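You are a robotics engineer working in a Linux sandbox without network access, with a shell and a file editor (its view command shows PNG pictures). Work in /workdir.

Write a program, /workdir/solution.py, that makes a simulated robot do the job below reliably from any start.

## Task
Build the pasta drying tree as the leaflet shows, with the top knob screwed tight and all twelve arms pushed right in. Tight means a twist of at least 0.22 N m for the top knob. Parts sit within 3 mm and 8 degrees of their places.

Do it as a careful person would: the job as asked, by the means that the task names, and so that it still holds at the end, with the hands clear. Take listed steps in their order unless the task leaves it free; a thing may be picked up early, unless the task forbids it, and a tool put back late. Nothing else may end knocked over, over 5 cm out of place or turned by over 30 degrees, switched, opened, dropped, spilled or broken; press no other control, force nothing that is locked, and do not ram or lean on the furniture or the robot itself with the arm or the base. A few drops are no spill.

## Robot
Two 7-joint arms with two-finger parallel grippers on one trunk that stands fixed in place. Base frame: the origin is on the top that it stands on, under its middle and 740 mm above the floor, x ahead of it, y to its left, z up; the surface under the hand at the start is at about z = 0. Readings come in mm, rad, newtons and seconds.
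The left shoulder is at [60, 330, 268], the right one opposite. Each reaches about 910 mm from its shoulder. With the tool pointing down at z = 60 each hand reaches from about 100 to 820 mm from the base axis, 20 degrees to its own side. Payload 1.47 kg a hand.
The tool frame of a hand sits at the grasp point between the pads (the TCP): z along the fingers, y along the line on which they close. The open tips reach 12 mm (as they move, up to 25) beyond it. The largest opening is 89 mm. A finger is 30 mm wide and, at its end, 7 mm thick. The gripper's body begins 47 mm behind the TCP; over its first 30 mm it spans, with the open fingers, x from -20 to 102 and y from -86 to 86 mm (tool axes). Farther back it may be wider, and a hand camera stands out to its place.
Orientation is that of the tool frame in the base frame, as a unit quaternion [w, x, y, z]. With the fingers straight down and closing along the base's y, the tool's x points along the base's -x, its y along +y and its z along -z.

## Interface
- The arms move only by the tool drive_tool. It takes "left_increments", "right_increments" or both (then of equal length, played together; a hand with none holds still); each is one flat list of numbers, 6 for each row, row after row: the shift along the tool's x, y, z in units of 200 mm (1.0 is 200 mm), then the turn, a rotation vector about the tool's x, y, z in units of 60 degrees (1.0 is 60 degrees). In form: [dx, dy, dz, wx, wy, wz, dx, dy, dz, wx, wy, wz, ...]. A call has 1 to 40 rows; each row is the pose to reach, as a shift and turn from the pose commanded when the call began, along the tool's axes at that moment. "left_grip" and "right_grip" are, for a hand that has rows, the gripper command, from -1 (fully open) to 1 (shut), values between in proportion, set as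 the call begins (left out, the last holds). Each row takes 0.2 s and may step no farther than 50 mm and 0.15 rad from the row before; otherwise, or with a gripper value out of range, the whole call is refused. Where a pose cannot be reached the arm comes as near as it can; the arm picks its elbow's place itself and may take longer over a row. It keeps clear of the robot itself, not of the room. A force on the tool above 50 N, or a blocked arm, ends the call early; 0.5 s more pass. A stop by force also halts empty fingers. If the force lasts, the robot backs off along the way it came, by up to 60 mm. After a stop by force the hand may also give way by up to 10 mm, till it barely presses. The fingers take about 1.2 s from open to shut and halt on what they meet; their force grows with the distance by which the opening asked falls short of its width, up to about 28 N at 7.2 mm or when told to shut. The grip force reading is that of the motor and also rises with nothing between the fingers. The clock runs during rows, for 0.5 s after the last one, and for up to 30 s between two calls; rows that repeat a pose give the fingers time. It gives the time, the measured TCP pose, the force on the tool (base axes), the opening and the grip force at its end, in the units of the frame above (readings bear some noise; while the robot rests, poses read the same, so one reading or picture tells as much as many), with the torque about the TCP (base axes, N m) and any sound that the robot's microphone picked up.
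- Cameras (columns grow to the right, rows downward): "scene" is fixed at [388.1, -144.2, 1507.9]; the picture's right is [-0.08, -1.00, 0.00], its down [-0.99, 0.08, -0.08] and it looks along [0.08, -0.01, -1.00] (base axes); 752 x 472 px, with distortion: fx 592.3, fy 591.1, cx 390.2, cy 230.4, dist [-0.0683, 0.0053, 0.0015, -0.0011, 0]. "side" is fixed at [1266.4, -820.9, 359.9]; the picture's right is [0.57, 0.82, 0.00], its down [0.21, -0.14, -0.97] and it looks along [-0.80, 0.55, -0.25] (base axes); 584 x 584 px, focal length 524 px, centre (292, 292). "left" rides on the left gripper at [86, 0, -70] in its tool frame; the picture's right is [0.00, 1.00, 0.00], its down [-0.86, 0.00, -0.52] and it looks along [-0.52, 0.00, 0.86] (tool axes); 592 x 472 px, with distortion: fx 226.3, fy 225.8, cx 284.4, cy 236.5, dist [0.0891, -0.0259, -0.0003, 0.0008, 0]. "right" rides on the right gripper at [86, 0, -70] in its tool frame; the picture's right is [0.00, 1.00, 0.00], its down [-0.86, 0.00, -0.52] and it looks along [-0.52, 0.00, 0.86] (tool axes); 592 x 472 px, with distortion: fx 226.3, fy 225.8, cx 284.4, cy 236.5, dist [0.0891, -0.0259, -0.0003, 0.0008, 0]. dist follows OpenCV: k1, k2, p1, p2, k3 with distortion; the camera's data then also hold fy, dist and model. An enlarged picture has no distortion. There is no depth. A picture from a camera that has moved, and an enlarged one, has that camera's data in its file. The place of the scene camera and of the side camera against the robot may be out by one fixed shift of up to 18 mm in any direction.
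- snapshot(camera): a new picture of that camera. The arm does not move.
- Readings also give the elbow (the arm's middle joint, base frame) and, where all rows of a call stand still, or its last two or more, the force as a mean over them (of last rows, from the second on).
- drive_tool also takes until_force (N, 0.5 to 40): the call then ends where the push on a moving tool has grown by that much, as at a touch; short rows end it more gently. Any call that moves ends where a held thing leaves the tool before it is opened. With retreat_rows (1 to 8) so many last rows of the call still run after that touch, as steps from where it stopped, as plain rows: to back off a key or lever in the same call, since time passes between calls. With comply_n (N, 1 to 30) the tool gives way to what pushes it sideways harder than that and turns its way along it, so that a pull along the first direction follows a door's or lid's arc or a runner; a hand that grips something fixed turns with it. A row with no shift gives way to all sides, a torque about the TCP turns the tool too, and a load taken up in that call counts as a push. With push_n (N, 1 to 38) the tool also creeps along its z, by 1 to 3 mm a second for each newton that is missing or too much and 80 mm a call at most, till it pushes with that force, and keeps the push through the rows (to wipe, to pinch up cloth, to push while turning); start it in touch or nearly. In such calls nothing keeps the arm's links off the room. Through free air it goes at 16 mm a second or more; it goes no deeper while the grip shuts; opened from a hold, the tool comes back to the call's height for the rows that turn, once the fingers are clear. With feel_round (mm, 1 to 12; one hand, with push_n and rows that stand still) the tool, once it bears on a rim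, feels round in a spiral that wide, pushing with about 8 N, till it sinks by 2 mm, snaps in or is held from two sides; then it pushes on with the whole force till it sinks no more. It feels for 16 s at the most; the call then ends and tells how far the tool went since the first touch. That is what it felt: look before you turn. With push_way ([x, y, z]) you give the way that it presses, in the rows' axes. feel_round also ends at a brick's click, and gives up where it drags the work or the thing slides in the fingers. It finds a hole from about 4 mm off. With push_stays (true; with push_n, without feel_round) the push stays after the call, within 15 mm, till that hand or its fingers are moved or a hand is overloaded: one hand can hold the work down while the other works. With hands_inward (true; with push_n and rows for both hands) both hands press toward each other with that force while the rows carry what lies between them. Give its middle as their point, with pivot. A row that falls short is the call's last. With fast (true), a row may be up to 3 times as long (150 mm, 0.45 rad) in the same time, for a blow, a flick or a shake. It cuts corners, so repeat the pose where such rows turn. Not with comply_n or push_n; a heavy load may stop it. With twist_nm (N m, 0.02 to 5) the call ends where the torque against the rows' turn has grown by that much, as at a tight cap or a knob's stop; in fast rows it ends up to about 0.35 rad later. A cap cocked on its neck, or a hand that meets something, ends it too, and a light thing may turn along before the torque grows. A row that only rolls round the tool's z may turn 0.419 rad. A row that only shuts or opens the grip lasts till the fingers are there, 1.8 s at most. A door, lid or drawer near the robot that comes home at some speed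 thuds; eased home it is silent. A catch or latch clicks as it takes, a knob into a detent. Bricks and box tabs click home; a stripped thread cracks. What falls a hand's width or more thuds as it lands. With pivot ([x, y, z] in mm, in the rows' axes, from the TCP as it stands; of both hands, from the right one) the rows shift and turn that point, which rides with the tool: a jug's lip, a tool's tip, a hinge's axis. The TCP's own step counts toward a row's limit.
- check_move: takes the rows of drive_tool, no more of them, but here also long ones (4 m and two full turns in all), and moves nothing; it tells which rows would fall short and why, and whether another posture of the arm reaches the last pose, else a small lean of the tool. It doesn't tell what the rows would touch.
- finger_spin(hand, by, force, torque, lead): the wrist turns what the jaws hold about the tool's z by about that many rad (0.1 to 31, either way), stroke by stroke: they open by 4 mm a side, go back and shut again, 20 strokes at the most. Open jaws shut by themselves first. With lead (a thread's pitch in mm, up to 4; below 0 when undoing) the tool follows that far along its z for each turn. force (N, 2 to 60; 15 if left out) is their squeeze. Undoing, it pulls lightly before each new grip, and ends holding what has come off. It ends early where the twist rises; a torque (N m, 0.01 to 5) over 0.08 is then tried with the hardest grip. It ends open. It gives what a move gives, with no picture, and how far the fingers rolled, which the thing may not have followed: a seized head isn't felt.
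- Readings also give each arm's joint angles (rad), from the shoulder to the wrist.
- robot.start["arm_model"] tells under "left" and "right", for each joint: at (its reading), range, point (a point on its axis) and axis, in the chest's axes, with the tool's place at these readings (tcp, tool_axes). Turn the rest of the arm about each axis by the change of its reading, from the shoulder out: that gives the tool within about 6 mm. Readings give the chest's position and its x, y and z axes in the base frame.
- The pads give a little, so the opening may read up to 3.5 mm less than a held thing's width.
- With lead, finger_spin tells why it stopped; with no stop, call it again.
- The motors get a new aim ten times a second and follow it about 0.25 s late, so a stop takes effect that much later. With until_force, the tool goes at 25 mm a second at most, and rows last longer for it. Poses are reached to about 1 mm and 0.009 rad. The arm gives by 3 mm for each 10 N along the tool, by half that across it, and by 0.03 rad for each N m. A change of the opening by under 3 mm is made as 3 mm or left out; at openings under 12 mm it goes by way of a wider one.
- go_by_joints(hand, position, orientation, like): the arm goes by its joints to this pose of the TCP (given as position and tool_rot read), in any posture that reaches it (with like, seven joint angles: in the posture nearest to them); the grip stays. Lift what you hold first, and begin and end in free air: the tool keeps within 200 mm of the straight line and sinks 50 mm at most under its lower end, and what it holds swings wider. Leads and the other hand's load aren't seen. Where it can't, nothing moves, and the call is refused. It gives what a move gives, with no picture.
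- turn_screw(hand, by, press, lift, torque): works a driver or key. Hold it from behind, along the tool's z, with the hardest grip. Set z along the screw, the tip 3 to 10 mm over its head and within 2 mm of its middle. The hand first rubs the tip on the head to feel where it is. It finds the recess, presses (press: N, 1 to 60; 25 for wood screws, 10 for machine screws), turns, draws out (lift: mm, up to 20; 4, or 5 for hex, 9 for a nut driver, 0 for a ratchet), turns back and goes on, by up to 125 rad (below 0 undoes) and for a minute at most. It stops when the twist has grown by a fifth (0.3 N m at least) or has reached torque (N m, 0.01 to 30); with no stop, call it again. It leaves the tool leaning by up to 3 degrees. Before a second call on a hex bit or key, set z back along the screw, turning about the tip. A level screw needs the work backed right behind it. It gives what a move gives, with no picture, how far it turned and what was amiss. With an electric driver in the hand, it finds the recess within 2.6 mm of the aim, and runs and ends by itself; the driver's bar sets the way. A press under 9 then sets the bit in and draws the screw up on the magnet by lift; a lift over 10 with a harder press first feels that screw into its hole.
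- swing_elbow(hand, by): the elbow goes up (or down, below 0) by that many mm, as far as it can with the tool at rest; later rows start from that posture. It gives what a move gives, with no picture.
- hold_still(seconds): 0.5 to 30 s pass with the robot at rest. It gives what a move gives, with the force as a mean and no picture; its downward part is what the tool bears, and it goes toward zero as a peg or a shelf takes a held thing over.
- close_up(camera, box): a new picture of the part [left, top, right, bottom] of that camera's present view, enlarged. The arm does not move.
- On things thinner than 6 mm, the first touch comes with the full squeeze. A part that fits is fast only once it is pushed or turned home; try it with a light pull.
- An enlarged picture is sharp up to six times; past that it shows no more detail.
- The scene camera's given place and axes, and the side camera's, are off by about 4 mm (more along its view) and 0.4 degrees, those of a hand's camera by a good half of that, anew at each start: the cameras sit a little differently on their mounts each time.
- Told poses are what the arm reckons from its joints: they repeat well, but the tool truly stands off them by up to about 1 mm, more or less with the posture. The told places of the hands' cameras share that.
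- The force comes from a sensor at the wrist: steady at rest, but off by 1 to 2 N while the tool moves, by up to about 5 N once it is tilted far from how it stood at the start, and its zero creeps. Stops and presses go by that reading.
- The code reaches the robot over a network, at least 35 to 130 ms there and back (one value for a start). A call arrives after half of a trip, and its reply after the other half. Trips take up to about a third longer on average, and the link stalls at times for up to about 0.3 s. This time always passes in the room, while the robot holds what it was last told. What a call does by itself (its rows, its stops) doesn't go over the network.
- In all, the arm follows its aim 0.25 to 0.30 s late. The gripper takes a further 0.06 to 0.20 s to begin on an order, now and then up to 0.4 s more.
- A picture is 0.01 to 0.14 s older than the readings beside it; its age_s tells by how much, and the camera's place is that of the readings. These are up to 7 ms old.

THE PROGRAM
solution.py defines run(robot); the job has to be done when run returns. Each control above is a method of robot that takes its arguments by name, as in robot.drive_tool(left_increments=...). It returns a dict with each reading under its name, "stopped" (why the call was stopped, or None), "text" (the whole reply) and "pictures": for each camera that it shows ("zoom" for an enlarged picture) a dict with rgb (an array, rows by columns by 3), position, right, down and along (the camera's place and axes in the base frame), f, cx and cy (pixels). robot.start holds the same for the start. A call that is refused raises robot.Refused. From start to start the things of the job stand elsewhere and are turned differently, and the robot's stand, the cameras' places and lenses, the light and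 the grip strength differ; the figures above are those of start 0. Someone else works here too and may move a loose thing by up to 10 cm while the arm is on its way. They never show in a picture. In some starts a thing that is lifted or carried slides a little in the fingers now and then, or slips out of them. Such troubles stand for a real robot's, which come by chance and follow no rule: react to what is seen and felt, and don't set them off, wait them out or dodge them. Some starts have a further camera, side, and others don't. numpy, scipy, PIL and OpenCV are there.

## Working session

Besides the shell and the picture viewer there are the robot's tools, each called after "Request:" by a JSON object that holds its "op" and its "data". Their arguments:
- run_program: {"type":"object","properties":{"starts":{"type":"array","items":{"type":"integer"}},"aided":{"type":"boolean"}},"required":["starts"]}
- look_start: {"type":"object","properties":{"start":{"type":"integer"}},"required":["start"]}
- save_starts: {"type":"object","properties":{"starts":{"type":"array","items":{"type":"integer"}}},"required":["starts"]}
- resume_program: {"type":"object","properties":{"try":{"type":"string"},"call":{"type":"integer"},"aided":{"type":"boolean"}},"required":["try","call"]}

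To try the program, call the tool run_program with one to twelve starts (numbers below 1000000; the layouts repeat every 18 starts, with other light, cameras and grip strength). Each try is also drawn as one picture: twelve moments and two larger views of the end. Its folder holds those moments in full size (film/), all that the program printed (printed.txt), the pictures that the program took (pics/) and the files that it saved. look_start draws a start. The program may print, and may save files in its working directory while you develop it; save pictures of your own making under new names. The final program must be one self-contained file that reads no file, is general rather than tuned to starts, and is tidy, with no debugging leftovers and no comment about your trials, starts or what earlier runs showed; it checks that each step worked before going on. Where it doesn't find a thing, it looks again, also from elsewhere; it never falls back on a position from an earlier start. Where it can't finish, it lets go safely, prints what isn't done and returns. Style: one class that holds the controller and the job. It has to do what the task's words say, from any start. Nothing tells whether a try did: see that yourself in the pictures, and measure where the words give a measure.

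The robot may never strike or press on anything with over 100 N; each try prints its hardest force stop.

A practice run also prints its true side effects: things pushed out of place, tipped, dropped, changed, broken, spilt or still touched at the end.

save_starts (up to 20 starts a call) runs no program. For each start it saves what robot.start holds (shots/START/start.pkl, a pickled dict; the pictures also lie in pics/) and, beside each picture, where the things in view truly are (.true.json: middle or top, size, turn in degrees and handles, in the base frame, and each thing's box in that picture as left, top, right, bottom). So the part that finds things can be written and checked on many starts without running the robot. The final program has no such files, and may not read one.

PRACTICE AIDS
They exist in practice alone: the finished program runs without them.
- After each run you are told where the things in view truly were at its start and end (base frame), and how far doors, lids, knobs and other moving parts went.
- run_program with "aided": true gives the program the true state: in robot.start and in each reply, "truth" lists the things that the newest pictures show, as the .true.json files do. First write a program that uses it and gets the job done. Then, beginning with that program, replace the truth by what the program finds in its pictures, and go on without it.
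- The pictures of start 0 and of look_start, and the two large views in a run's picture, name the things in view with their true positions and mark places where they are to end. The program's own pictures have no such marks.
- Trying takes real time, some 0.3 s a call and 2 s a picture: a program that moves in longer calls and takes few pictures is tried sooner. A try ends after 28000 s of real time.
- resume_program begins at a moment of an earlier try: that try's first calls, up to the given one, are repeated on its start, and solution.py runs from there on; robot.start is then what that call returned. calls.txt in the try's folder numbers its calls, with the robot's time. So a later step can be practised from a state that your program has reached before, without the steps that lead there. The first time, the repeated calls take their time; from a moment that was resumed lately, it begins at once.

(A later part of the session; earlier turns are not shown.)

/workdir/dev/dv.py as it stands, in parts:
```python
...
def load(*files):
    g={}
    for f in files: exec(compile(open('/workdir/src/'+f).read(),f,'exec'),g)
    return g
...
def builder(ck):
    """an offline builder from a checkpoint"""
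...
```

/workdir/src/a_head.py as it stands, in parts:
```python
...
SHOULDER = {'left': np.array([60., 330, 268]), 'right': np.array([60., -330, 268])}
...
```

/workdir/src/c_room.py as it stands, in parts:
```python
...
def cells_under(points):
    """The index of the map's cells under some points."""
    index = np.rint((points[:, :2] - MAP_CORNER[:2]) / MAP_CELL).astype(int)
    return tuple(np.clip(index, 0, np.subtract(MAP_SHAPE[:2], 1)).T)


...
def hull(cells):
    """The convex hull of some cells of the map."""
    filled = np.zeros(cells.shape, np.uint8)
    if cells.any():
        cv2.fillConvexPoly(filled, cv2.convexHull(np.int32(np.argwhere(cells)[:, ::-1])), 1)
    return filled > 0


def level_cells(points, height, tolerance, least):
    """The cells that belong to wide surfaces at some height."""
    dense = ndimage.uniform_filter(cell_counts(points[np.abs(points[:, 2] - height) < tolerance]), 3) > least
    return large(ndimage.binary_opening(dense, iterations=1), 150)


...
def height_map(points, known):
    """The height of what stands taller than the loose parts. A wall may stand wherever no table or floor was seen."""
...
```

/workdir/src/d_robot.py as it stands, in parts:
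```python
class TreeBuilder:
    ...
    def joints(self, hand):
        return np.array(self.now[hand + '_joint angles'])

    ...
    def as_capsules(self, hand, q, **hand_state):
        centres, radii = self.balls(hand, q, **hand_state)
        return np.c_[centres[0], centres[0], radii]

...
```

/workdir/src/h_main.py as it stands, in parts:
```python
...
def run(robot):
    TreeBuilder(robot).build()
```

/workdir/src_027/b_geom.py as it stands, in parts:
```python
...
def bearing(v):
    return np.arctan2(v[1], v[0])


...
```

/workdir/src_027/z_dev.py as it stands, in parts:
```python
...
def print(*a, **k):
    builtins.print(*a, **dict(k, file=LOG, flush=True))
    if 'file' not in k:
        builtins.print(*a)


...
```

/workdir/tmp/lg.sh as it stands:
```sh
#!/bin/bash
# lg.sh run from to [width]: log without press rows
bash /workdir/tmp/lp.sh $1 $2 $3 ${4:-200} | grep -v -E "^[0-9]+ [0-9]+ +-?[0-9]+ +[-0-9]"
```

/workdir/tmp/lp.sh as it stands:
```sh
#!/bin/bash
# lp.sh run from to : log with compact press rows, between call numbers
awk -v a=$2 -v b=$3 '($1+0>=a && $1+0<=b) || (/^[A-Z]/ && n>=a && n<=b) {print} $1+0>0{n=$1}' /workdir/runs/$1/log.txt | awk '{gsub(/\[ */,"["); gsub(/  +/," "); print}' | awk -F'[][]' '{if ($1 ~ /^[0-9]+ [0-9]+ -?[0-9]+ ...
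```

View /workdir/tmp/m.png

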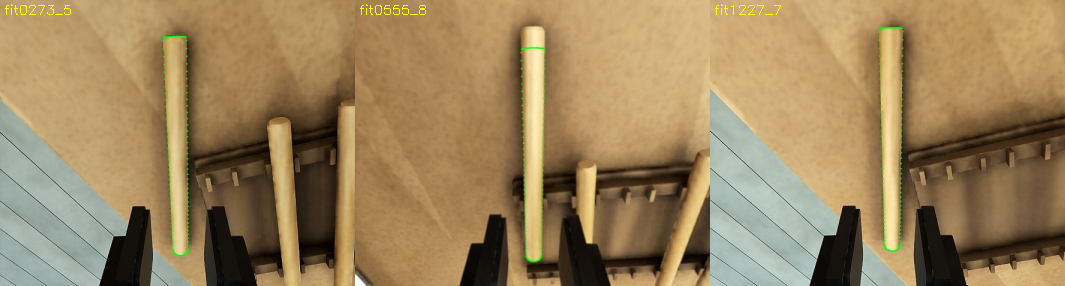

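```bash
cd /workdir; tmp/lg.sh 028_start78 0 60 230 | cut -c1-700; grep -n "loose" runs/028_start78/log.txt | cut -c1-900; tmp/lg.sh 028_start78 840 1100 250 | head -70
```

```text
0 0 == look for the parts cpu 0 real 0 mem 88
2 2 calibrate left [3.67 1.03 -5.74] [0.98]
3 2 calibrate right [-0.86 2.35 0.12] [1.]
9 6 glance [250. -30. 0.] left 0.43
15 12 found [('wand', 0.95), ('arm', 0.99), ('arm', 0.98), ('arm', 0.93), ('arm', 0.95), ('arm', 0.92), ('arm', 0.87), ('spacer', 0.79), ('knob', 1.0)]
15 12 glance [660. -330. 0.] right 1.34
22 22 found [('cherry', 0.81), ('wand', 0.82), ('post', 0.83), ('walnut', 0.99), ('arm', 0.98), ('arm', 1.0), ('arm', 0.96), ('arm', 0.98), ('arm', 0.97), ('arm', 0.94), ('arm', 0.8), ('spacer', 0.91)]
22 22 glance [240. -470. 0.] right 0.81
28 32 found [('foot', 0.92), ('cherry', 0.78), ('arm', 0.95)]
28 32 loose [('arm', [203.0, 35.0, 22.0], 0.99), ('arm', [226.0, 62.0, 22.0], 0.98), ('arm', [250.0, 89.0, 22.0], 0.94), ('arm', [273.0, 253.0, 22.0], 0.82), ('arm', [274.0, 117.0, 22.0], 0.91), ('arm', [298.0, 145.0, 22.0], 0.9),
28 32 == stand the foot cpu 12 real 69 mem 326
28 32 site [370. -240. 0.] 5.25 3.54 122.07
28 32 site [360. -200. 0.] 4.77 3.81 114.02
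28 32 takes foot True {'left': 1.3673815968924627, 'right': 0.9986179525209327} [('left', 5.4), ('right', 4.1)]
32 40 measure foot [318.99 -292.72 22. ] [-153.23 0. ] [0.92] False True
34 44 ! drive_tool stopped in row 14 (right hand): the force on the tool changed by as much as was asked
36 47 take right foot [-0.63 0.03 -2.79] 40.4
45 63 measure foot [360.07 -200.12 22. ] [-152.18 0. ] [0.91] False True
45 63 == bring far parts nearer cpu 14 real 98 mem 326
45 63 takes arm True None [('left', inf), ('right', inf)]
45 63 takes arm True None [('left', inf), ('right', inf)]
45 63 == fit the post cpu 14 real 99 mem 326
45 63 takes post False {'left': 1.054684296227372, 'right': 0.7399718871718345} [('left', inf), ('right', 4.7)]
45 63 takes post True None [('left', 1.7), ('right', 1.2)]
45 63 takes post False {'left': 1.054684296227372, 'right': 0.7399718871718345} [('left', inf), ('right', 4.7)]
52 74 measure post [521.8 -65.53 30.2 ] [114.36 0. ] [0.73, 0.59, 0.94, 0.64] (0.94, 30.9, -0.5) True
53 79 ! drive_tool right hand out of reach, approached as far as the arm can: row 23 (row 23: joint 7 at its end (1 is at the shoulder); short by 1.0 mm and 0.087 rad)
54 80 ! drive_tool right hand out of reach, approached as far as the arm can: row 1 (row 1: joint 7 at its end (1 is at the shoulder); short by 5.0 mm and 0.105 rad)
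55 81 take right post [28.04 1.99 -38.89] 46.0
57 82 ! drive_tool right hand out of reach, approached as far as the arm can: row 1 (row 1: joint 7 at its end (1 is at the shoulder); short by 3.0 mm and 0.087 rad)
Could not fit the post: the right hand did not get hold of the post
57 82 == fit the post cpu 15 real 113 mem 326
57 82 glance [520. -70. 0.] left 0.91
Could not push in 2 arms: the right hand did not get an arm
Could not push in 2 arms: the right hand did not get an arm
Could not push in 2 arms: the right hand did not get an arm
Could not push in 2 arms: the right hand did not get an arm
Could not push in 2 arms: the right hand did not get an arm
Could not push in 2 arms: the right hand did not get an arm
Could not push in 2 arms: the right hand did not get an arm
Not done: push in 2 arms
10:28 32 loose [('arm', [203.0, 35.0, 22.0], 0.99), ('arm', [226.0, 62.0, 22.0], 0.98), ('arm', [250.0, 89.0, 22.0], 0.94), ('arm', [273.0, 253.0, 22.0], 0.82), ('arm', [274.0, 117.0, 22.0], 0.91), ('arm', [298.0, 145.0, 22.0], 0.9), ('arm', [557.0, 13.0, 6.0], 0.73), ('arm', [571.0, -380.0, 22.0], 0.98), ('arm', [682.0, -380.0, 22.0], 0.96), ('arm', [703.0, -352.0, 22.0], 1.0), ('arm', [726.0, -324.0, 22.0], 0.98), ('arm', [748.0, -294.0, 22.0], 0.96), ('arm', [838.0, -300.0, 22.0], 0.92), ('cherry', [476.0, -376.0, 14.0], 0.78), ('foot', [319.0, -293.0, 22.0], 0.89), ('knob', [284.0, -69.0, 15.0], 1.0), ('post', [540.0, -109.0, 14.0], 0.79), ('spacer', [385.0, 58.0, 10.0], 0.8), ('walnut', [615.0, -245.0, 14.0], 0.99), ('wand', [482.0, -102.0, 20.0], 0.91)]
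848 1151 pressed [11.06 11.34] 22.4 [37.94 37.67]
856 1160 == push in 2 arms cpu 40 real 1843 mem 328
856 1160 turn 60.0 right 2.03
864 1170 locate right [0.14 -0.24 -0.35] [0.17 -0.25 -0.43] [0.85 0.87 0.75 0.72 0.91 0.83 0.81 0.46 0.1 0.21 0.35]
868 1180 torque [-0.07, -0.03, -0.45] [-0.2 0.4 0.2]
869 1181 torque [-0.04, -0.04, 0.06] [-0.4 0.2 -0.2]
872 1184 locate right [-0.26 0.3 -0.76] [-0.07 -0.29 -0.32] [0.83 0.89 0.5 0.67 0.86 0.86 0.9 0.15 0.08 0. 0.49]
872 1184 pair 8 -75 0.77
872 1184 choose_arm left 14.54 ('left', array([274.68, 256.56, 6. ]), True)
877 1190 measure arm [274.63 256.63 6. ] [129.93 0. ] [0.46, 0.93] (0.95, 6.8, 1.2) True
879 1195 ! drive_tool stopped in row 13 (left hand): the force on the tool changed by as much as was asked
881 1198 take left arm [0.22 0.01 -2.73] 12.0
883 1200 put_away left left arm [295.79 144.68 22. ]
889 1208 hold left arm 0.87 0.87 [-0.02 -0.18 -0.74 0.11 0.44 -0. ] tip [0.13 -0.22 -1.32] 
891 1212 ! drive_tool stopped in row 11 (left hand): the force on the tool changed by as much as was asked
893 1215 choose_arm left 3.09 ('left', array([295.79, 144.68, 22. ]), False)
899 1224 measure arm [296.13 144.57 22. ] [-40.08 0. ] [0.91, 0.56] (0.93, 22.0, -0.4) True
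901 1228 ! drive_tool stopped in row 13 (left hand): the force on the tool changed by as much as was asked
903 1230 take left arm [0.89 0.14 -2.72] 11.5
905 1233 choose_arm right inf [(array([838., -300., 22.]), 0.9150359269514314), (array([557., 13., 6.]), 0.7337404982561202)]
Could not push in 2 arms: the right hand did not get an arm
905 1233 == push in 2 arms cpu 41 real 1935 mem 328
905 1233 glance [280. 70. 0.] right 0.26
915 1244 found []
915 1244 glance [660. -340. 0.] right 0.78
920 1249 found [('arm', 0.91)]
920 1249 pair 8 -75 0.77
920 1249 choose_arm right inf [(array([838., -301., 22.]), 0.8913097048110536)]
Could not push in 2 arms: the right hand did not get an arm
920 1249 == push in 2 arms cpu 44 real 1964 mem 328
920 1249 glance [280. 70. 0.] right 0.22
925 1256 found []
925 1256 glance [660. -340. 0.] right 0.47
930 1260 found [('arm', 0.86)]
930 1260 ease [30. 30. 11.6 3.6 2. 1.3 0.8 1. 1. 1.2 7.6]
930 1260 pair 8 -75 0.85
930 1260 choose_arm right inf [(array([839., -301., 22.]), 0.8363543269145068)]
Could not push in 2 arms: the right hand did not get an arm
930 1260 == push in 2 arms cpu 48 real 1982 mem 328
930 1260 glance [280. 70. 0.] right 0.21
935 1267 found []
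935 1267 glance [670. -340. 0.] right 0.78
940 1273 found [('arm', 0.86)]
940 1273 ease [30. 30. 11.6 3.6 2. 1. 0.8 0.9 1.1 1.2 7.6]
940 1273 pair 8 -75 0.78
940 1273 choose_arm right inf [(array([839., -302., 22.]), 0.8385787366333755)]
Could not push in 2 arms: the right hand did not get an arm
940 1273 == push in 2 arms cpu 51 real 2002 mem 329
940 1273 glance [270. 60. 0.] right 0.28
945 1278 found [('arm', 0.8)]
945 1278 ease [30. 30. 11.6 3.6 2. 1. 0.8 0.9 1. 1.2 7.6]
945 1278 pair 8 -75 0.78
945 1278 choose_arm right inf [(array([561., -1., 22.]), 0.7414268493653668)]
Could not push in 2 arms: the right hand did not get an arm
945 1278 == push in 2 arms cpu 53 real 2011 mem 329
945 1278 glance [280. 60. 0.] right 0.09
950 1283 found []
950 1283 glance [680. -320. 0.] right 1.33
955 1289 found [('arm', 0.92)]
955 1289 ease [30. 30. 11.6 3.7 2. 1. 0.8 1. 1. 1.2 7.6]
955 1289 pair 8 -75 0.78
955 1289 choose_arm right inf [(array([838., -301., 22.]), 0.9044564944742468)]
Could not push in 2 arms: the right hand did not get an arm
955 1289 == push in 2 arms cpu 56 real 2029 mem 335
955 1289 glance [270. 60. 0.] right 0.28
960 1296 found []
960 1296 glance [680. -330. 0.] right 1.18
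965 1301 found [('arm', 0.95)]
965 1301 ease [30. 30. 11.6 3.7 2. 1. 0.8 1. 1.1 1.2 7.6]
965 1301 pair 8 -75 0.78
```

```bash
cd /workdir; tmp/lg.sh 028_start87 0 290 200 | head -120; grep -n -B6 "met something" runs/028_start87/log.txt | cut -c1-260 | sed 's/  */ /g' | grep -v -E "^[0-9]+-[0-9]+ [0-9]+ -?[0-9]+ \["
```

```text
0 0 == look for the parts cpu 1 real 0 mem 88
2 2 calibrate left [-0.25 -1.39 -0.48] [1.]
3 2 calibrate right [2.85 -1.95 -6.15] [1.]
9 6 glance [280. -10. 0.] left 0.48
15 13 found [('wand', 0.87), ('post', 0.77), ('arm', 0.96), ('arm', 0.97), ('arm', 0.9), ('arm', 0.97), ('arm', 0.92), ('arm', 0.87), ('spacer', 0.95), ('knob', 1.0)]
15 13 glance [670. -360. 0.] right 1.74
22 25 found [('cherry', 0.78), ('wand', 0.9), ('wand', 0.89), ('post', 0.82), ('walnut', 0.98), ('arm', 0.96), ('arm', 1.0), ('arm', 0.95), ('arm', 0.98), ('arm', 0.95), ('arm', 0.95)]
22 25 glance [220. -450. 0.] right 0.93
29 37 found [('foot', 0.92), ('arm', 0.95), ('spacer', 0.88), ('spacer', 0.57)]
29 37 loose [('arm', [142.0, -11.0, 22.0], 0.85), ('arm', [189.0, 83.0, 6.0], 0.96), ('arm', [217.0, 105.0, 22.0], 0.95), ('arm', [243.0, 130.0, 22.0], 0.88), ('arm', [271.0, 160.0, 6.0], 0.95), ('arm
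29 37 == stand the foot cpu 14 real 73 mem 322
29 37 site [370. -260. 0.] 6.29 4.17 98.99
29 37 site [343.59 -285.31 -0. ] 5.77 3.86 99.0
29 37 site [390. -290. 0.] 5.26 4.05 106.3
29 37 takes foot True {'left': 3.148720983111838, 'right': 0.9041676706905066} [('left', 7.1), ('right', 3.9)]
34 46 measure foot [343.23 -285.08 22. ] [-102.93 0. ] [0.89] False True
37 53 take right foot [0.55 -0.22 -2.89] 34.8
46 70 measure foot [389.42 -289.95 22. ] [-102.46 0. ] [0.85] False True
46 70 == bring far parts nearer cpu 15 real 104 mem 322
46 70 == fit the post cpu 16 real 105 mem 322
46 70 takes post False {'left': 2.2342570242206943, 'right': 0.6174388285618717} [('left', 4.0), ('right', 1.5)]
46 70 takes post True None [('left', 1.6), ('right', 0.7)]
46 70 takes post False {'left': 2.2342570242206943, 'right': 0.6174388285618717} [('left', 4.0), ('right', 1.5)]
49 74 measure post [485.91 -107.64 30.2 ] [130.01 0. ] [0.89, 0.5, 0.67, 0.47] (0.88, 30.1, 0.2) True
52 80 take right post [0.29 -0.28 -0.28] 28.1
59 89 hold right post 0.8 0.95 [1.04 0.62 2.27 3.53 -0.24 2.89] tip [0.72 -0.22 2.59] SLID
59 89 locate right [-1.63 4.53 0. ] [-0. 0. -0.69] [0.27 0.95]
Could not fit the post: the tree does not look as it should
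59 89 == stand the foot cpu 17 real 125 mem 322
59 89 glance [410. -260. 0.] left 1.47
65 96 found [('foot', 0.94), ('wand', 0.87), ('walnut', 0.89), ('arm', 0.99), ('spacer', 0.91), ('knob', 0.95)]
65 96 site [438.47 -307.81 0. ] 7.06 1.85 99.0
65 96 site [380. -270. 0.] 9.34 4.13 100.0
65 96 site [400. -300. 0.] 9.4 4.09 117.05
65 96 site [350. -240. 0.] 10.39 5.2 98.99
65 96 site [380. -330. 0.] 9.12 3.96 140.36
65 96 site [360. -300. 0.] 10.23 5.06 136.01
65 96 site [330. -210. 0.] 11.17 6.08 98.49
65 96 == fit the post cpu 23 real 143 mem 330
70 109 hold right post 0.83 0.85 [0.48 0.23 -1.26 0.42 -0.35 0.35] tip [-0.04 0.13 -0.74] 
70 109 locate right [1.27 2.46 -0.63] [-0. 0. -0.24] [0.81 0.82]
74 116 ! drive_tool stopped in row 12 (right hand): the force on the tool changed by as much as was asked
74 116 seat post -16.47 8.53 [0.8 -0.2 -3.3]
79 121 stands post [1.9 2.06 0.38] [0.3 -0.48 -0.09] [0.79]
79 121 == fit the wand cpu 23 real 169 mem 330
79 121 takes wand False {'left': inf, 'right': 1.2652840528223583} [('left', inf), ('right', 3.2)]
79 121 takes wand True None [('left', 1.5), ('right', 1.2)]
79 121 takes wand False {'left': inf, 'right': 1.2652840528223583} [('left', inf), ('right', 3.2)]
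86 131 measure wand [455.52 -155.51 20.5 ] [130.16 0. ] [0.95, 0.65, 0.44, 0.17] (0.95, 21.2, 1.4) True
89 138 take right wand [0.07 0.48 0.32] 10.0
97 151 hold right wand 1.0 1.0 [1.44 -0.06 -1.62 0.24 -0.5 0. ] tip [0.81 -0.37 -1.08] 
97 151 locate right [0.16 2.17 0.27] [0. -0. -0.] [0.92 1. ]
101 159 ! drive_tool stopped in row 17 (right hand): the force on the tool changed by as much as was asked
101 159 seat wand -26.28 -0.28 [-0.1 -0.2 0.5]
106 164 stands wand [4.17 4.39 -0.23] [0.7 -0.49 0. ] [0.83]
106 164 == fit the cherry cpu 24 real 211 mem 330
106 164 takes cherry False {'left': inf, 'right': 0.23173844000936336} [('left', inf), ('right', 3.0)]
106 164 takes cherry True None [('left', inf), ('right', 2.7)]
106 164 takes cherry False {'left': inf, 'right': 0.23173844000936336} [('left', inf), ('right', 3.0)]
109 168 measure cherry [611.7 -598.49 14. ] [-23.71 0. ] [0.95] False True
112 174 take right cherry [0.15 -0.2 -0.3 ] 57.6
117 180 hold right cherry 0.94 0.92 [0.14 0.01 -0.03 0.17 -0.51 0.26] tip [-0.18 -0.1 -0.04] SLID
117 180 locate right [-0.73 0.63 -0.08] [-0. 0.06 -0.04] [0.75 0.92]
121 189 seat cherry -78.59 0.41 [0.4 0. -0.6]
123 193 == fit the spacer cpu 25 real 242 mem 330
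123 193 takes spacer False {'left': inf, 'right': 0.03544327105487525} [('left', inf), ('right', 2.2)]
123 193 takes spacer True None [('left', 2.0), ('right', 2.2)]
123 193 takes spacer False {'left': inf, 'right': 0.03544327105487525} [('left', inf), ('right', 2.2)]
129 201 measure spacer [246.81 -74.54 10. ] [-0.09 0. ] [0.96] False True
132 208 take right spacer [0.71 -0.66 -0.5 ] 30.8
137 214 hold right spacer 0.99 0.97 [0.33 -0.09 -0.49 -0.02 -0.07 -0. ] tip [0.3 -0.08 -0.49] SLID
137 214 locate right [-0.05 0.13 -0.13] [-0.19 0.43 0.18] [0.95 0.97]
141 224 seat spacer -56.57 0.43 [-0.4 0.1 3.6]
143 228 == fit the walnut cpu 26 real 287 mem 330
143 228 takes walnut False {'left': inf, 'right': 0.04491469494576696} [('left', inf), ('right', 2.6)]
143 228 takes walnut True None [('left', 5.7), ('right', 2.6)]
143 228 takes walnut False {'left': inf, 'right': 0.04491469494576696} [('left', inf), ('right', 2.6)]
147 234 measure walnut [675.2 -197.88 14. ] [24.26 0. ] [0.89] False True
150 240 take right walnut [0.15 -0. -0.4 ] 57.6
155 246 hold right walnut 0.37 0.95 [0. -0.08 9.36 -0.42 -0.38 -0.98] tip [-0.2 0.15 9.36] SLID
155 246 locate right [0.07 0.38 -0.41] [-0.16 0.01 0.26] [0.89 0.95]
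159 254 seat walnut -36.65 0.35 [-0.5 -0.1 4.1]
161 258 == fit the knob cpu 27 real 327 mem 330
161 258 takes knob False {'left': inf, 'right': 1.3541006566857083} [('left', inf), ('right', 7.5)]
161 258 takes knob True None [('left', 2.5), ('right', 4.4)]
161 258 takes knob False {'left': inf, 'right': 1.3541006566857083} [('left', inf), ('right', 7.5)]
168 268 measure knob [132.04 -165. 15.15] [-0.2 0. ] [0.97] False True
171 274 take right knob [-0.09 0.24 -0.3 ] 35.5
186 298 hold right knob 0.46 0.57 [-2.57 -0.05 -0.82 0.28 0.13 -0. ] tip [-2.49 -0.23 -0.83] SLID
186 298 locate right [0.04 -0.66 -0. ] [0.79 -0.3 -0. ] [0.87 0.58]
190 305 ! drive_tool stopped in row 6 (right hand): the force on the tool changed by as much as was asked
190 305 seat knob -0.47 1.03 [0.1 -0.4 0.3]
194 317 thread [-0.2 0.1 -2.3] [439.2 -308.7 330.6] [1.39 1.23 -2.25 1.98 0.95 2.01 2.3 ]
195 318 == screw the knob tight cpu 28 real 413 mem 330
201 335 stroke [441.2 -309.4 327.3] [1.39 1.24 -2.24 1.98 0.95 1.99 2.3 ] [0.3 -0.5 -0.1] 0.01 35.5 True
207 352 stroke [441.3 -309.2 326.6] [1.4 1.25 -2.24 1.99 0.95 1.99 2.31] [0.7 -0.2 1.2] 0.02 35.5 True
213 370 stroke [441.2 -309. 324.9] [1.4 1.24 -2.24 1.99 0.95 1.98 2.31] [0. -0.9 -0.4] 0.04 35.5 True
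219 388 stroke [440.8 -309.2 324.3] [1.41 1.24 -2.23 2. 0.95 1.98 2.31] [-0.1 -0.4 -0.2] 0.03 35.5 True
225 404 stroke [440.9 -309.3 323.1] [1.4 1.24 -2.23 2. 0.95 1.98 2.31] [-0.2 -0.7 -0.3] 0.01 36.0 True
231 421 stroke [441. -308.8 322.2] [1.41 1.25 -2.23 2. 0.95 1.98 2.31] [-0.3 -0.5 0.2] 0.02 35.5 True
237 432 ! drive_tool stopped in row 7 (right hand): the torque grew by the amount asked
237 432 stroke [441. -309.2 322.5] [2.27 0.48 -2.41 2.09 0.32 1.42 -1.5 ] [0.2 -0.2 0.7] -0.02 35.5 False
247 444 twists [0.06 0.16 0.2 0.22 0.25 0.27 0.29 0.31] [-1.3 -0.3 7.4] [441.9 -308.7 322.6]
249 448 == push in 12 arms cpu 29 real 588 mem 330
249 448 ease [30. 30. 30. 30. 6.7 0.6 0.8 7. 30. 30. 30. ]
249 448 pair 1 -73 1.43
249 448 choose_arm left 2.97 ('left', array([243.13, 129.97, 22. ]), False)
256 458 measure arm [245.23 126.39 22. ] [133.46 0. ] [0.92, 0.63] (0.95, 21.3, -0.8) True
258 463 ! drive_tool stopped in row 14 (left hand): the force on the tool changed by as much as was asked
260 466 take left arm [1.45 -0.54 -2.98] 12.0
262 468 choose_arm right -9.0 ('right', array([504.71, -454.74, 22. ]), False)
268 476 measure arm [499.28 -460.4 6. ] [55.74 0. ] [0.45, 0.92] (0.92, 5.4, -1.3) True
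268 476 choose_arm right -4.94 ('right', array([620.78, -438.78, 22. ]), False)
273 484 measure arm [621.9 -439.67 22. ] [120.25 0. ] [0.95, 0.57] (0.96, 21.7, -0.2) True
276 491 take right arm [-0.32 -0.12 -1.46] 12.0
278 494 face 1 1.8
285 504 hold left arm 0.95 0.98 [0.54 -0.01 1.18 0.02 -1.1 -0. ] tip [-0.69 -0.04 2.69] 
285 504 locate left [1.08 -1.16 -0.25] [-0.13 -0.17 -3.27] [0.97 0.95]
286 504 hold right arm 0.77 0.8 [0.39 -0.56 2.6 -1.18 -0.6 0. ] tip [-0.26 0.72 3.45] 
286 504 locate right [0.02 -0.34 -0.24] [-0.14 0.12 -3.37] [0.98 0.77]
605-923 1320 measure arm [217.68 100.92 22. ] [-46.46 0. ] [0.97, 0.57] (0.98, 22.0, -0.6) True
606-926 1327 take right arm [ 0.44 -0.35 -1.13] 11.5
607-928 1329 face 8 0.99
608-929 1330 no route right [ 0.84 0.42 -1.71 1.67 0.72 1.97 -2.5 ] True
609-932 1342 ! go_by_joints the right upper arm leant on something, up to 72 N | hardest press of base, trunk or arm so far: 71 N | stopped (right hand): the arm was blocked
610-933 1344 ! drive_tool hardest press of base, trunk or arm so far: 71 N
611:Could not push in 6 arms: the right arm met something
--
925-1097 1529 put_away right right arm [217.68 100.92 22. ]
926-1098 1534 ! go_by_joints hardest press of base, trunk or arm so far: 71 N
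927-1099 1539 ! go_by_joints hardest press of base, trunk or arm so far: 71 N
928-1100 1541 ! go_by_joints hardest press of base, trunk or arm so far: 71 N
929-1101 1543 ! go_by_joints the right upper arm leant on something, up to 143 N | hardest press of base, trunk or arm so far: 142 N | stopped (right hand): the arm was blocked (upper arm on something outside)
930-1102 1544 ! drive_tool hardest press of base, trunk or arm so far: 142 N
931:Could not push in 6 arms: the right arm met something
--
2121-1795 2431 ! drive_tool hardest press of base, trunk or arm so far: 142 N
2122-1795 2431 put_away right right arm [217.72 101.79 22. ]
2123-1796 2435 ! go_by_joints hardest press of base, trunk or arm so far: 142 N
2124-1797 2437 ! go_by_joints hardest press of base, trunk or arm so far: 142 N
2125-1798 2440 ! go_by_joints the right upper arm leant on something, up to 146 N | hardest press of base, trunk or arm so far: 145 N | stopped (right hand): the arm was blocked (upper arm on something outside)
2126-1799 2441 ! drive_tool hardest press of base, trunk or arm so far: 145 N
2127:Could not push in 2 arms: the right arm met something
--
2475-1978 2643 ! go_by_joints hardest press of base, trunk or arm so far: 145 N
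2476-1979 2646 ! go_by_joints hardest press of base, trunk or arm so far: 145 N
2477-1980 2649 ! go_by_joints hardest press of base, trunk or arm so far: 145 N
2478-1981 2651 ! go_by_joints hardest press of base, trunk or arm so far: 145 N
2479-1982 2653 ! go_by_joints the right upper arm leant on something, up to 49 N | hardest press of base, trunk or arm so far: 145 N | stopped (right hand): the arm was blocked (upper arm on something outside)
2480-1983 2655 ! drive_tool hardest press of base, trunk or arm so far: 145 N
2481:Could not push in 2 arms: the right arm met something
```

```bash
cd /workdir; cat tmp/t32.py; export OMP_NUM_THREADS=1 OPENBLAS_NUM_THREADS=1; timeout 250 python3 tmp/t32.py | head -70; cat src/c_room.py; cat tmp/room.py
```

```text
import sys; sys.path.insert(0,'/workdir/dev')
from dv import *
b,G=builder('runs/027_start64/ck0051.pkl'); g=G.fit.__globals__; b.room=None; b.dead_ends=[]
for s in range(18):
    P=true_parts(g,s); b.loose=[(n,T,1) for n,T in P]
    for part in b.loose:
        n,T,_=part; m=G.middle(n,T); d=min(np.linalg.norm((m-G.SHOULDER[h])[:2]) for h in G.HANDS)
        if d>690 or (n=='arm' and m[2]<20):
            h=min(G.HANDS,key=lambda h:np.linalg.norm((m-G.SHOULDER[h])[:2])); r=G.unit((m-G.SHOULDER[h])*(1,1,0))
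            near=min((G.capsule_gaps(np.linspace(*G.put(T,[(0,0,0),(0,0,150)]),7),G.capsule(*o[:2])[None]).min(),o[0]) for o in b.loose if o is not part)
            print(s,n,m.round(),round(d),h,'angle to radial',round(np.degrees(np.arccos(abs(r@T[:3,2])))),'near',round(near[0]),near[1],[round(min(b.best_grip(h,part,aw)[0] for h in G.HANDS),1) for aw in (False,True)])
0 arm [394. 163.   6.] 373 left angle to radial 17 near 55 arm [np.float64(2.3), np.float64(1.6)]
1 arm [477. -22.   6.] 518 right angle to radial 50 near 65 arm [np.float64(1.6), np.float64(1.7)]
2 arm [ 311. -676.    6.] 427 right angle to radial 43 near 55 arm [np.float64(1.7), np.float64(0.9)]
2 arm [  84. -493.   10.] 165 right angle to radial 43 near 18 arm [np.float64(3.1), np.float64(4.5)]
3 arm [ 833. -288.   10.] 774 right angle to radial 38 near 32 arm [np.float64(3.2), np.float64(5.4)]
3 arm [ 762. -297.   22.] 703 right angle to radial 60 near 31 arm [np.float64(2.6), np.float64(3.7)]
5 arm [ 785. -296.   22.] 726 right angle to radial 48 near 30 arm [np.float64(2.6), np.float64(4.3)]
5 arm [ 760. -322.   22.] 700 right angle to radial 46 near 30 arm [np.float64(2.3), np.float64(3.4)]
5 arm [326. 202.   6.] 295 left angle to radial 3 near 47 arm [np.float64(2.1), np.float64(2.2)]
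6 arm [ 843. -300.    6.] 784 right angle to radial 60 near 50 arm [inf, np.float64(11.9)]
6 arm [ 750. -297.   22.] 691 right angle to radial 41 near 31 arm [np.float64(2.2), np.float64(3.0)]
6 arm [ 567. -380.    6.] 509 right angle to radial 38 near 33 cherry [np.float64(1.5), np.float64(1.2)]
6 arm [275. 256.   6.] 227 left angle to radial 31 near 54 arm [np.float64(3.0), np.float64(2.6)]
8 arm [ 803. -308.    6.] 743 right angle to radial 55 near 59 arm [np.float64(3.1), np.float64(4.9)]
8 arm [380.  43.   6.] 430 left angle to radial 89 near 33 arm [np.float64(1.2), np.float64(1.3)]
9 arm [ 171. -408.    6.] 136 right angle to radial 67 near 93 arm [np.float64(3.3), np.float64(7.1)]
9 arm [438. 228.   6.] 392 left angle to radial 64 near 62 arm [np.float64(1.4), np.float64(1.4)]
10 arm [ 817. -322.    6.] 757 right angle to radial 48 near 73 arm [np.float64(3.1), np.float64(5.0)]
11 arm [ 791. -286.   22.] 732 right angle to radial 44 near 30 arm [np.float64(2.6), np.float64(4.3)]
11 arm [ 767. -313.   22.] 707 right angle to radial 42 near 30 arm [np.float64(2.3), np.float64(4.0)]
11 arm [ 580. -512.    6.] 551 right angle to radial 86 near 71 walnut [np.float64(1.9), np.float64(1.5)]
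11 arm [396. 167.   6.] 373 left angle to radial 39 near 62 arm [np.float64(2.5), np.float64(1.5)]
12 arm [ 805. -262.    6.] 748 right angle to radial 54 near 100 arm [np.float64(3.2), np.float64(5.0)]
12 arm [ 760. -372.   22.] 701 right angle to radial 43 near 31 arm [np.float64(2.3), np.float64(3.6)]
13 arm [ 810. -245.    6.] 755 right angle to radial 48 near 75 arm [np.float64(3.1), np.float64(5.0)]
13 arm [ 786. -345.   22.] 726 right angle to radial 50 near 31 arm [np.float64(2.7), np.float64(4.3)]
13 arm [ 757. -368.   22.] 698 right angle to radial 48 near 29 arm [np.float64(2.3), np.float64(3.2)]
13 arm [ 627. -458.    6.] 581 right angle to radial 37 near 80 walnut [np.float64(1.6), np.float64(1.6)]
14 arm [ 778. -360.   22.] 719 right angle to radial 48 near 30 arm [np.float64(2.5), np.float64(4.2)]
14 arm [ 750. -383.   22.] 692 right angle to radial 46 near 30 arm [np.float64(2.2), np.float64(2.9)]
14 arm [ 594. -417.   18.] 541 right angle to radial 47 near 26 arm [np.float64(1.8), np.float64(1.8)]
14 arm [382. 108.   6.] 391 left angle to radial 44 near 29 post [np.float64(1.6), np.float64(1.8)]
15 arm [ 499. -461.    6.] 458 right angle to radial 73 near 47 arm [np.float64(1.6), np.float64(1.0)]
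17 arm [ 456. -388.    6.] 400 right angle to radial 34 near 54 cherry [np.float64(1.5), np.float64(1.4)]
17 arm [262. 225.   6.] 228 left angle to radial 24 near 71 arm [np.float64(2.7), np.float64(2.3)]


def stereo(a, b):
    """The points that two pictures, taken side by side, show alike."""
    base = b['eye'][:3, 3] - a['eye'][:3, 3]
    x = unit(base)
    y = unit(np.cross(a['eye'][:3, 2], x))
    focus, width, height, most = 240., 640, 500, 112
    u, v = np.meshgrid(np.arange(width + most, dtype=float), np.arange(height, dtype=float))
    rays = np.dstack([(u - most - width / 2) / focus, (v - height / 2) / focus, np.ones_like(u)]) @ [x, y, np.cross(x, y)]
    views = [sample(cv2.GaussianBlur(p['rgb'], (0, 0), .7), pixels(p, p['eye'][:3, 3] + 100 * rays)) for p in (a, b)]
    apart = cv2.StereoSGBM_create(0, most, 5, P1=600, P2=4000, disp12MaxDiff=1, uniquenessRatio=10, speckleWindowSize=150,
                                  speckleRange=1, mode=cv2.STEREO_SGBM_MODE_SGBM_3WAY).compute(*views) / 16
    grey = [np.float32(view.mean(2)) for view in views]
    first, second = (cv2.Sobel(g, cv2.CV_32F, 1, 0) / 8 for g in (grey[0], sample(grey[1], np.dstack([u - apart, v]))))
    both, power, other = (cv2.blur(p, (7, 7)) for p in (first * second, first ** 2, second ** 2))
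    sure = (apart > 12) & (both > .8 * np.sqrt(np.abs(power * other))) & (power > .3)
    points = a['eye'][:3, 3] + rays[sure] * (focus * np.linalg.norm(base) / apart[sure])[:, None]
    for picture in (a, b):
        wide = dict(picture, blockers=picture['blockers'] * [1, 1, 1, 1.3])
        points = points[in_sight(wide, points + 15 * unit(points - picture['eye'][:3, 3]))]
    return points


def cells_under(points):
    """The index of the map's cells under some points."""
    index = np.rint((points[:, :2] - MAP_CORNER[:2]) / MAP_CELL).astype(int)
    return tuple(np.clip(index, 0, np.subtract(MAP_SHAPE[:2], 1)).T)


def plain_cells(picture, table):
    """The cells of the map in which a picture shows the table's own colour and no sharp edge."""
    tints = np.array([tint(picture, MAP + (x, y, 0)) for x in (-6, -2, 2, 6) for y in (-6, -2, 2, 6)])
    usual = np.abs(tints.mean(0) - np.median(tints[0][table], 0)) < (.45, .15, .15)
    return usual.all(2) & (np.ptp(tints[..., 0], axis=0) < .22)


def cell_counts(points):
    """How many points lie over each cell of the map."""
    bounds = [MAP_CORNER[i] + MAP_CELL * (np.arange(MAP_SHAPE[i] + 1) - .5) for i in (0, 1)]
    return np.histogram2d(points[:, 0], points[:, 1], bounds)[0]


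def hull(cells):
    """The convex hull of some cells of the map."""
    filled = np.zeros(cells.shape, np.uint8)
    if cells.any():
        cv2.fillConvexPoly(filled, cv2.convexHull(np.int32(np.argwhere(cells)[:, ::-1])), 1)
    return filled > 0


def level_cells(points, height, tolerance, least):
    """The cells that belong to wide surfaces at some height."""
    dense = ndimage.uniform_filter(cell_counts(points[np.abs(points[:, 2] - height) < tolerance]), 3) > least
    return large(ndimage.binary_opening(dense, iterations=1), 150)


def large(cells, least):
    groups = ndimage.label(ndimage.binary_dilation(cells, iterations=2))[0]
    return cells & (np.bincount(groups.ravel(), cells.ravel())[groups] >= least)


def height_map(points, known):
    """The height of what stands taller than the loose parts. A wall may stand wherever no table or floor was seen."""
    tall = points[(points[:, 2] > 65) & (points[:, 2] < 700)]
    above, below = (ndimage.gaussian_filter(cell_counts(p), 1) for p in (tall, points[np.abs(points[:, 2] - 10) < 30]))
    heights = np.zeros(MAP_SHAPE[:2])
    for z in range(65, 700, 15):
        heights[ndimage.gaussian_filter(cell_counts(tall[tall[:, 2] > z]), 1) > 1.2] = z + 15
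    heights = ndimage.grey_dilation(ndimage.grey_closing(heights * large((heights > 0) & (above > below), 30), 7), 3)
    seen = hull(level_cells(points, 0, 12, 2) | level_cells(points, FLOOR, 60, 1))
    seen = ndimage.distance_transform_edt(np.pad(seen, 1))[1:-1, 1:-1] > 6.5
    return np.where(hull(seen | known), heights, 2000)
"""room.py out ck... : top views of cloud heights, height map, table and arms"""
import sys; sys.path.insert(0,'/workdir/dev')
from dv import *
ims=[]
for ck in sys.argv[2:]:
    b,G=builder(ck); H=G.height_map(b.cloud,b.known); S=3
    im=np.zeros(H.shape+(3,),np.uint8)+40; im[b.table]=(60,90,110); im[(b.bare>0)&b.table]=(70,130,160)
    col=cv2.applyColorMap(np.uint8(np.clip(H/700,0,1)*255),cv2.COLORMAP_JET); im[H>0]=col[H>0]; im[H>1000]=(90,0,90)
    im=cv2.resize(im,None,fx=S,fy=S,interpolation=cv2.INTER_NEAREST)
    def px(p): return (int((p[1]-G.MAP_CORNER[1]+5)/10*S),int((p[0]-G.MAP_CORNER[0]+5)/10*S))
    for p in b.cloud[(b.cloud[:,2]>65)&(b.cloud[:,2]<700)][::8]:
        u=px(p)
        if 0<=u[1]<im.shape[0] and 0<=u[0]<im.shape[1]: im[u[1],u[0]]=255
    for h in G.HANDS:
        for c in b.as_capsules(h,b.joints(h)): cv2.circle(im,px(c[3:]),int(c[6]/10*S),(0,255,0),1)
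    for n,T,c in b.loose: cv2.line(im,px(T[:3,3]),px(G.put(T,G.UP*G.length(n))),(0,0,255),4)
    ims.append(im[::-1,::-1])
k=min(len(ims),3); ims+=[ims[0]*0]*(-len(ims)%k); cv2.imwrite(sys.argv[1],np.vstack([np.hstack(ims[i:i+k]) for i in range(0,len(ims),k)]))
```

```bash
cd /workdir; ls runs/028_start87/ | grep -v -E "^(pic|fit|ent)[0-9]"; ls runs/028_start87/film; python3 tmp/room.py tmp/m.png runs/028_start87/ck0249.pkl; ls shots/15/pics
```

```text
calls.txt
ck0000.pkl
ck0029.pkl
ck0046.pkl
ck0059.pkl
ck0065.pkl
ck0079.pkl
ck0106.pkl
ck0123.pkl
ck0143.pkl
ck0161.pkl
ck0195.pkl
ck0249.pkl
ck0435.pkl
ck0552.pkl
ck0720.pkl
ck0920.pkl
ck0933.pkl
ck1102.pkl
ck1335.pkl
ck1478.pkl
ck1545.pkl
ck1571.pkl
ck1799.pkl
ck1806.pkl
ck1983.pkl
ck2158.pkl
film
film.png
log.txt
pics
printed.txt
solution.py
00_0s.png
01_75s.png
02_168s.png
03_268s.png
04_520s.png
05_791s.png
06_1082s.png
07_1476s.png
08_2012s.png
09_2349s.png
10_2742s.png
11_3095s.png
000_left.json
000_left.png
000_left.true.json
000_right.json
000_right.png
000_right.true.json
000_scene.json
000_scene.png
000_scene.true.json
000_side.json
000_side.png
000_side.true.json
```

```bash
cd /workdir; python3 - <<'E'
import cv2,numpy as np
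a=cv2.imread('tmp/m.png'); b=cv2.imread('runs/028_start87/film/06_1082s.png'); print(a.shape,b.shape)
b=cv2.resize(b,(int(b.shape[1]*a.shape[0]/b.shape[0]),a.shape[0]))
cv2.imwrite('tmp/m2.png',np.hstack([a,b]))
E
python3 - <<'E'
import json
t=json.load(open('/workdir/shots/15/pics/000_scene.true.json')); print(t.keys()); print([ (x['name']) for x in t['things']])
E
sed -n '930,934p;1099,1103p' runs/028_start87/calls.txt | cut -c1-400
```

```text
(525, 615, 3) (400, 640, 3)
dict_keys(['time_s', 'things'])
['marble foot', 'beech post', 'noodle wand', 'beech spacer', 'cherry hub', 'drying arm', 'drying arm', 'drying arm', 'drying arm', 'drying arm', 'drying arm', 'walnut hub', 'drying arm', 'drying arm', 'drying arm', 'drying arm']
930 1338.6 s go_by_joints
931 1340.2 s go_by_joints
932 1342.5 s go_by_joints
933 1344.0 s drive_tool
934 1345.1 s go_by_joints
1099 1539.3 s go_by_joints
1100 1540.7 s go_by_joints
1101 1543.2 s go_by_joints
1102 1544.5 s drive_tool
1103 1545.7 s go_by_joints
```

View /workdir/tmp/m2.png

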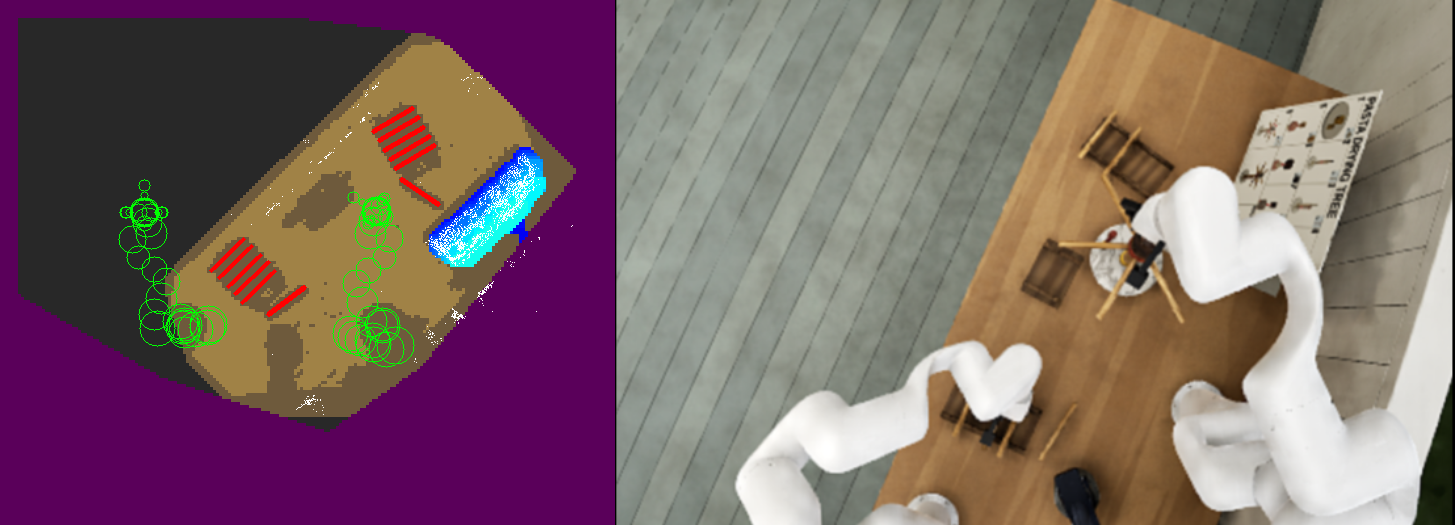

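```bash
cd /workdir; cat tmp/cks.sh; cat > tmp/t34.py <<'E'
import sys; sys.path.insert(0,'/workdir/dev')
from dv import *
import subprocess
def walls(P,rng):
    out=[]
    for _ in range(2):
        if len(P)<30: break
        best=(0,)
        for i,j in rng.integers(len(P),size=(400,2)):
            d=P[j,:2]-P[i,:2]; L=np.hypot(*d)
            if L<150: continue
            n=np.array([d[1],-d[0]])/L; c=n@P[i,:2]
            if c<0: n,c=-n,-c
            k=np.abs(P[:,:2]@n-c)<15
            cells=len(np.unique(np.c_[P[k,:2]@(d/L)//40,P[k,2]//40],axis=0))
            if cells>best[0]: best=(cells,n,c,k)
        if not best[0]: break
        out.append(best+(P[best[3]],)); P=P[np.abs(P[:,:2]@best[1]-best[2])>50]
    return out
cks=subprocess.run('tmp/cks.sh runs/027_start* runs/028_start*',shell=True,capture_output=True,text=True).stdout.split()
for ck in cks:
    b,G=builder(ck); H=G.height_map(b.cloud,b.known)
    P=b.cloud[(b.cloud[:,2]>65)&(b.cloud[:,2]<900)]
    inner=G.ndimage.binary_erosion(G.hull(G.level_cells(b.cloud,0,12,1)),iterations=5)
    stand=G.ndimage.binary_dilation((H>0)&(H<1000),iterations=1)
    P=P[~inner[G.cells_under(P)]&~stand[G.cells_under(P)]]
    s=int(ck.split('start')[1].split('/')[0])
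    print(s,s%18,len(P),[(c,round(np.degrees(G.bearing(n))),round(d),[round(d-n@G.SHOULDER[h][:2]) for h in G.HANDS],int(k.sum()),np.percentile(Q[:,2],[5,95]).round().tolist(),
       int(((b.cloud[:,:2]@n>d+40)&((np.abs(b.cloud[:,2])<12)|(np.abs(b.cloud[:,2]+740)<60))).sum())) for c,n,d,k,Q in walls(P,np.random.default_rng(0))])
for n in ('0933','1102','1799','1983'):
    b,G=builder(f'runs/028_start87/ck{n}.pkl'); print(b.joints('right')); print(b.as_capsules('right',b.joints('right'))[4:11,3:].round())
E
timeout 500 python3 tmp/t34.py
```

```text
#!/bin/bash
# first checkpoint after the search in each run given
for r in "$@"; do n=$(grep -m1 "== stand the foot" $r/log.txt | cut -d' ' -f1); [ -n "$n" ] && printf "%s/ck%04d.pkl\n" $r $n; done
54 0 4149 [(94, -135, 358, [634, 167], 3360, [91.0, 303.0], 2), (4, 107, 512, [213, 846], 196, [68.0, 121.0], 86478)]
55 1 8479 [(118, 180, 249, [306, 311], 7335, [93.0, 367.0], 21), (14, 34, 433, [200, 567], 929, [75.0, 188.0], 91847)]
56 2 3269 [(57, 180, 423, [481, 485], 1909, [76.0, 256.0], 15), (19, 131, 921, [710, 1210], 165, [71.0, 157.0], 1809)]
59 5 12 []
61 7 3505 [(28, -123, 368, [677, 125], 1947, [112.0, 178.0], 1421), (18, -125, 439, [744, 202], 431, [68.0, 182.0], 716)]
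63 9 3899 [(82, 179, 313, [367, 379], 2392, [79.0, 363.0], 145), (10, 32, 394, [170, 516], 420, [84.0, 198.0], 103933)]
64 10 6609 [(106, -136, 392, [665, 205], 5242, [79.0, 349.0], 8), (13, -170, 605, [719, 609], 520, [75.0, 187.0], 592)]
66 12 6718 [(77, -134, 362, [642, 165], 3148, [99.0, 389.0], 147)]
70 16 6541 [(125, -135, 410, [687, 216], 6386, [96.0, 366.0], 0)]
71 17 4642 [(103, -135, 401, [677, 211], 4080, [90.0, 390.0], 70)]
72 0 8067 [(101, -135, 349, [624, 159], 4694, [88.0, 392.0], 40), (27, -137, 221, [489, 41], 1314, [72.0, 265.0], 7114)]
75 3 6341 [(96, -133, 365, [646, 167], 4258, [95.0, 347.0], 116), (10, -144, 324, [565, 180], 127, [79.0, 151.0], 291)]
76 4 3937 [(40, -136, 342, [616, 155], 1995, [77.0, 300.0], 21), (18, -118, 449, [769, 184], 1767, [149.0, 230.0], 2960)]
78 6 667 [(34, -134, 360, [638, 165], 606, [73.0, 215.0], 17), (7, -100, 173, [508, -142], 18, [69.0, 132.0], 32285)]
80 8 2581 [(60, -136, 347, [618, 162], 1961, [73.0, 293.0], 13)]
82 10 1261 [(17, -148, 274, [502, 149], 581, [68.0, 244.0], 829), (8, -165, 343, [488, 314], 78, [82.0, 176.0], 62)]
83 11 7490 [(115, -134, 356, [633, 163], 4653, [87.0, 390.0], 31), (24, -143, 296, [543, 144], 1001, [69.0, 193.0], 3408)]
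85 13 7990 [(102, -135, 359, [636, 166], 5890, [81.0, 364.0], 8), (19, -145, 321, [560, 181], 973, [79.0, 188.0], 1212)]
86 14 796 [(22, -134, 354, [634, 156], 649, [80.0, 254.0], 254)]
87 15 209 [(14, -129, 429, [722, 211], 135, [79.0, 222.0], 1136), (7, -20, 674, [729, 506], 33, [71.0, 140.0], 53178)]
[ 1.49 -0.56 -0.6   2.62  1.31  2.14 -2.31]
[[ -20. -323.  268.   64.]
 [ -18. -361.  327.   60.]
 [  19. -397.  378.   60.]
 [  52. -431.  428.   55.]
 [  65. -444.  486.   58.]
 [  80. -452.  539.   60.]
 [ 142. -495.  515.   60.]]
[ 1.64 -0.68 -0.59  1.77 -0.39  2.41 -2.36]
[[ -20. -336.  268.   64.]
 [ -12. -379.  322.   60.]
 [  31. -414.  369.   60.]
 [  69. -450.  415.   55.]
 [  84. -467.  471.   58.]
 [ 100. -479.  523.   60.]
 [ 169. -508.  495.   60.]]
[ 1.73 -0.72 -1.06  1.45  0.5   0.09 -2.41]
[[ -19. -343.  268.   64.]
 [  -7. -388.  320.   60.]
 [  39. -421.  365.   60.]
 [  80. -454.  410.   55.]
 [ 106. -478.  460.   58.]
 [ 133. -495.  505.   60.]
 [ 180. -540.  459.   60.]]
[ 2.05 -1.21 -0.55  2.45 -0.36 -0.5  -2.5 ]
[[ -11. -367.  268.   64.]
 [  24. -423.  293.   60.]
 [  85. -454.  314.   60.]
 [ 142. -488.  335.   55.]
 [ 174. -521.  375.   58.]
 [ 203. -546.  414.   60.]
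 [ 271. -528.  374.   60.]]
```

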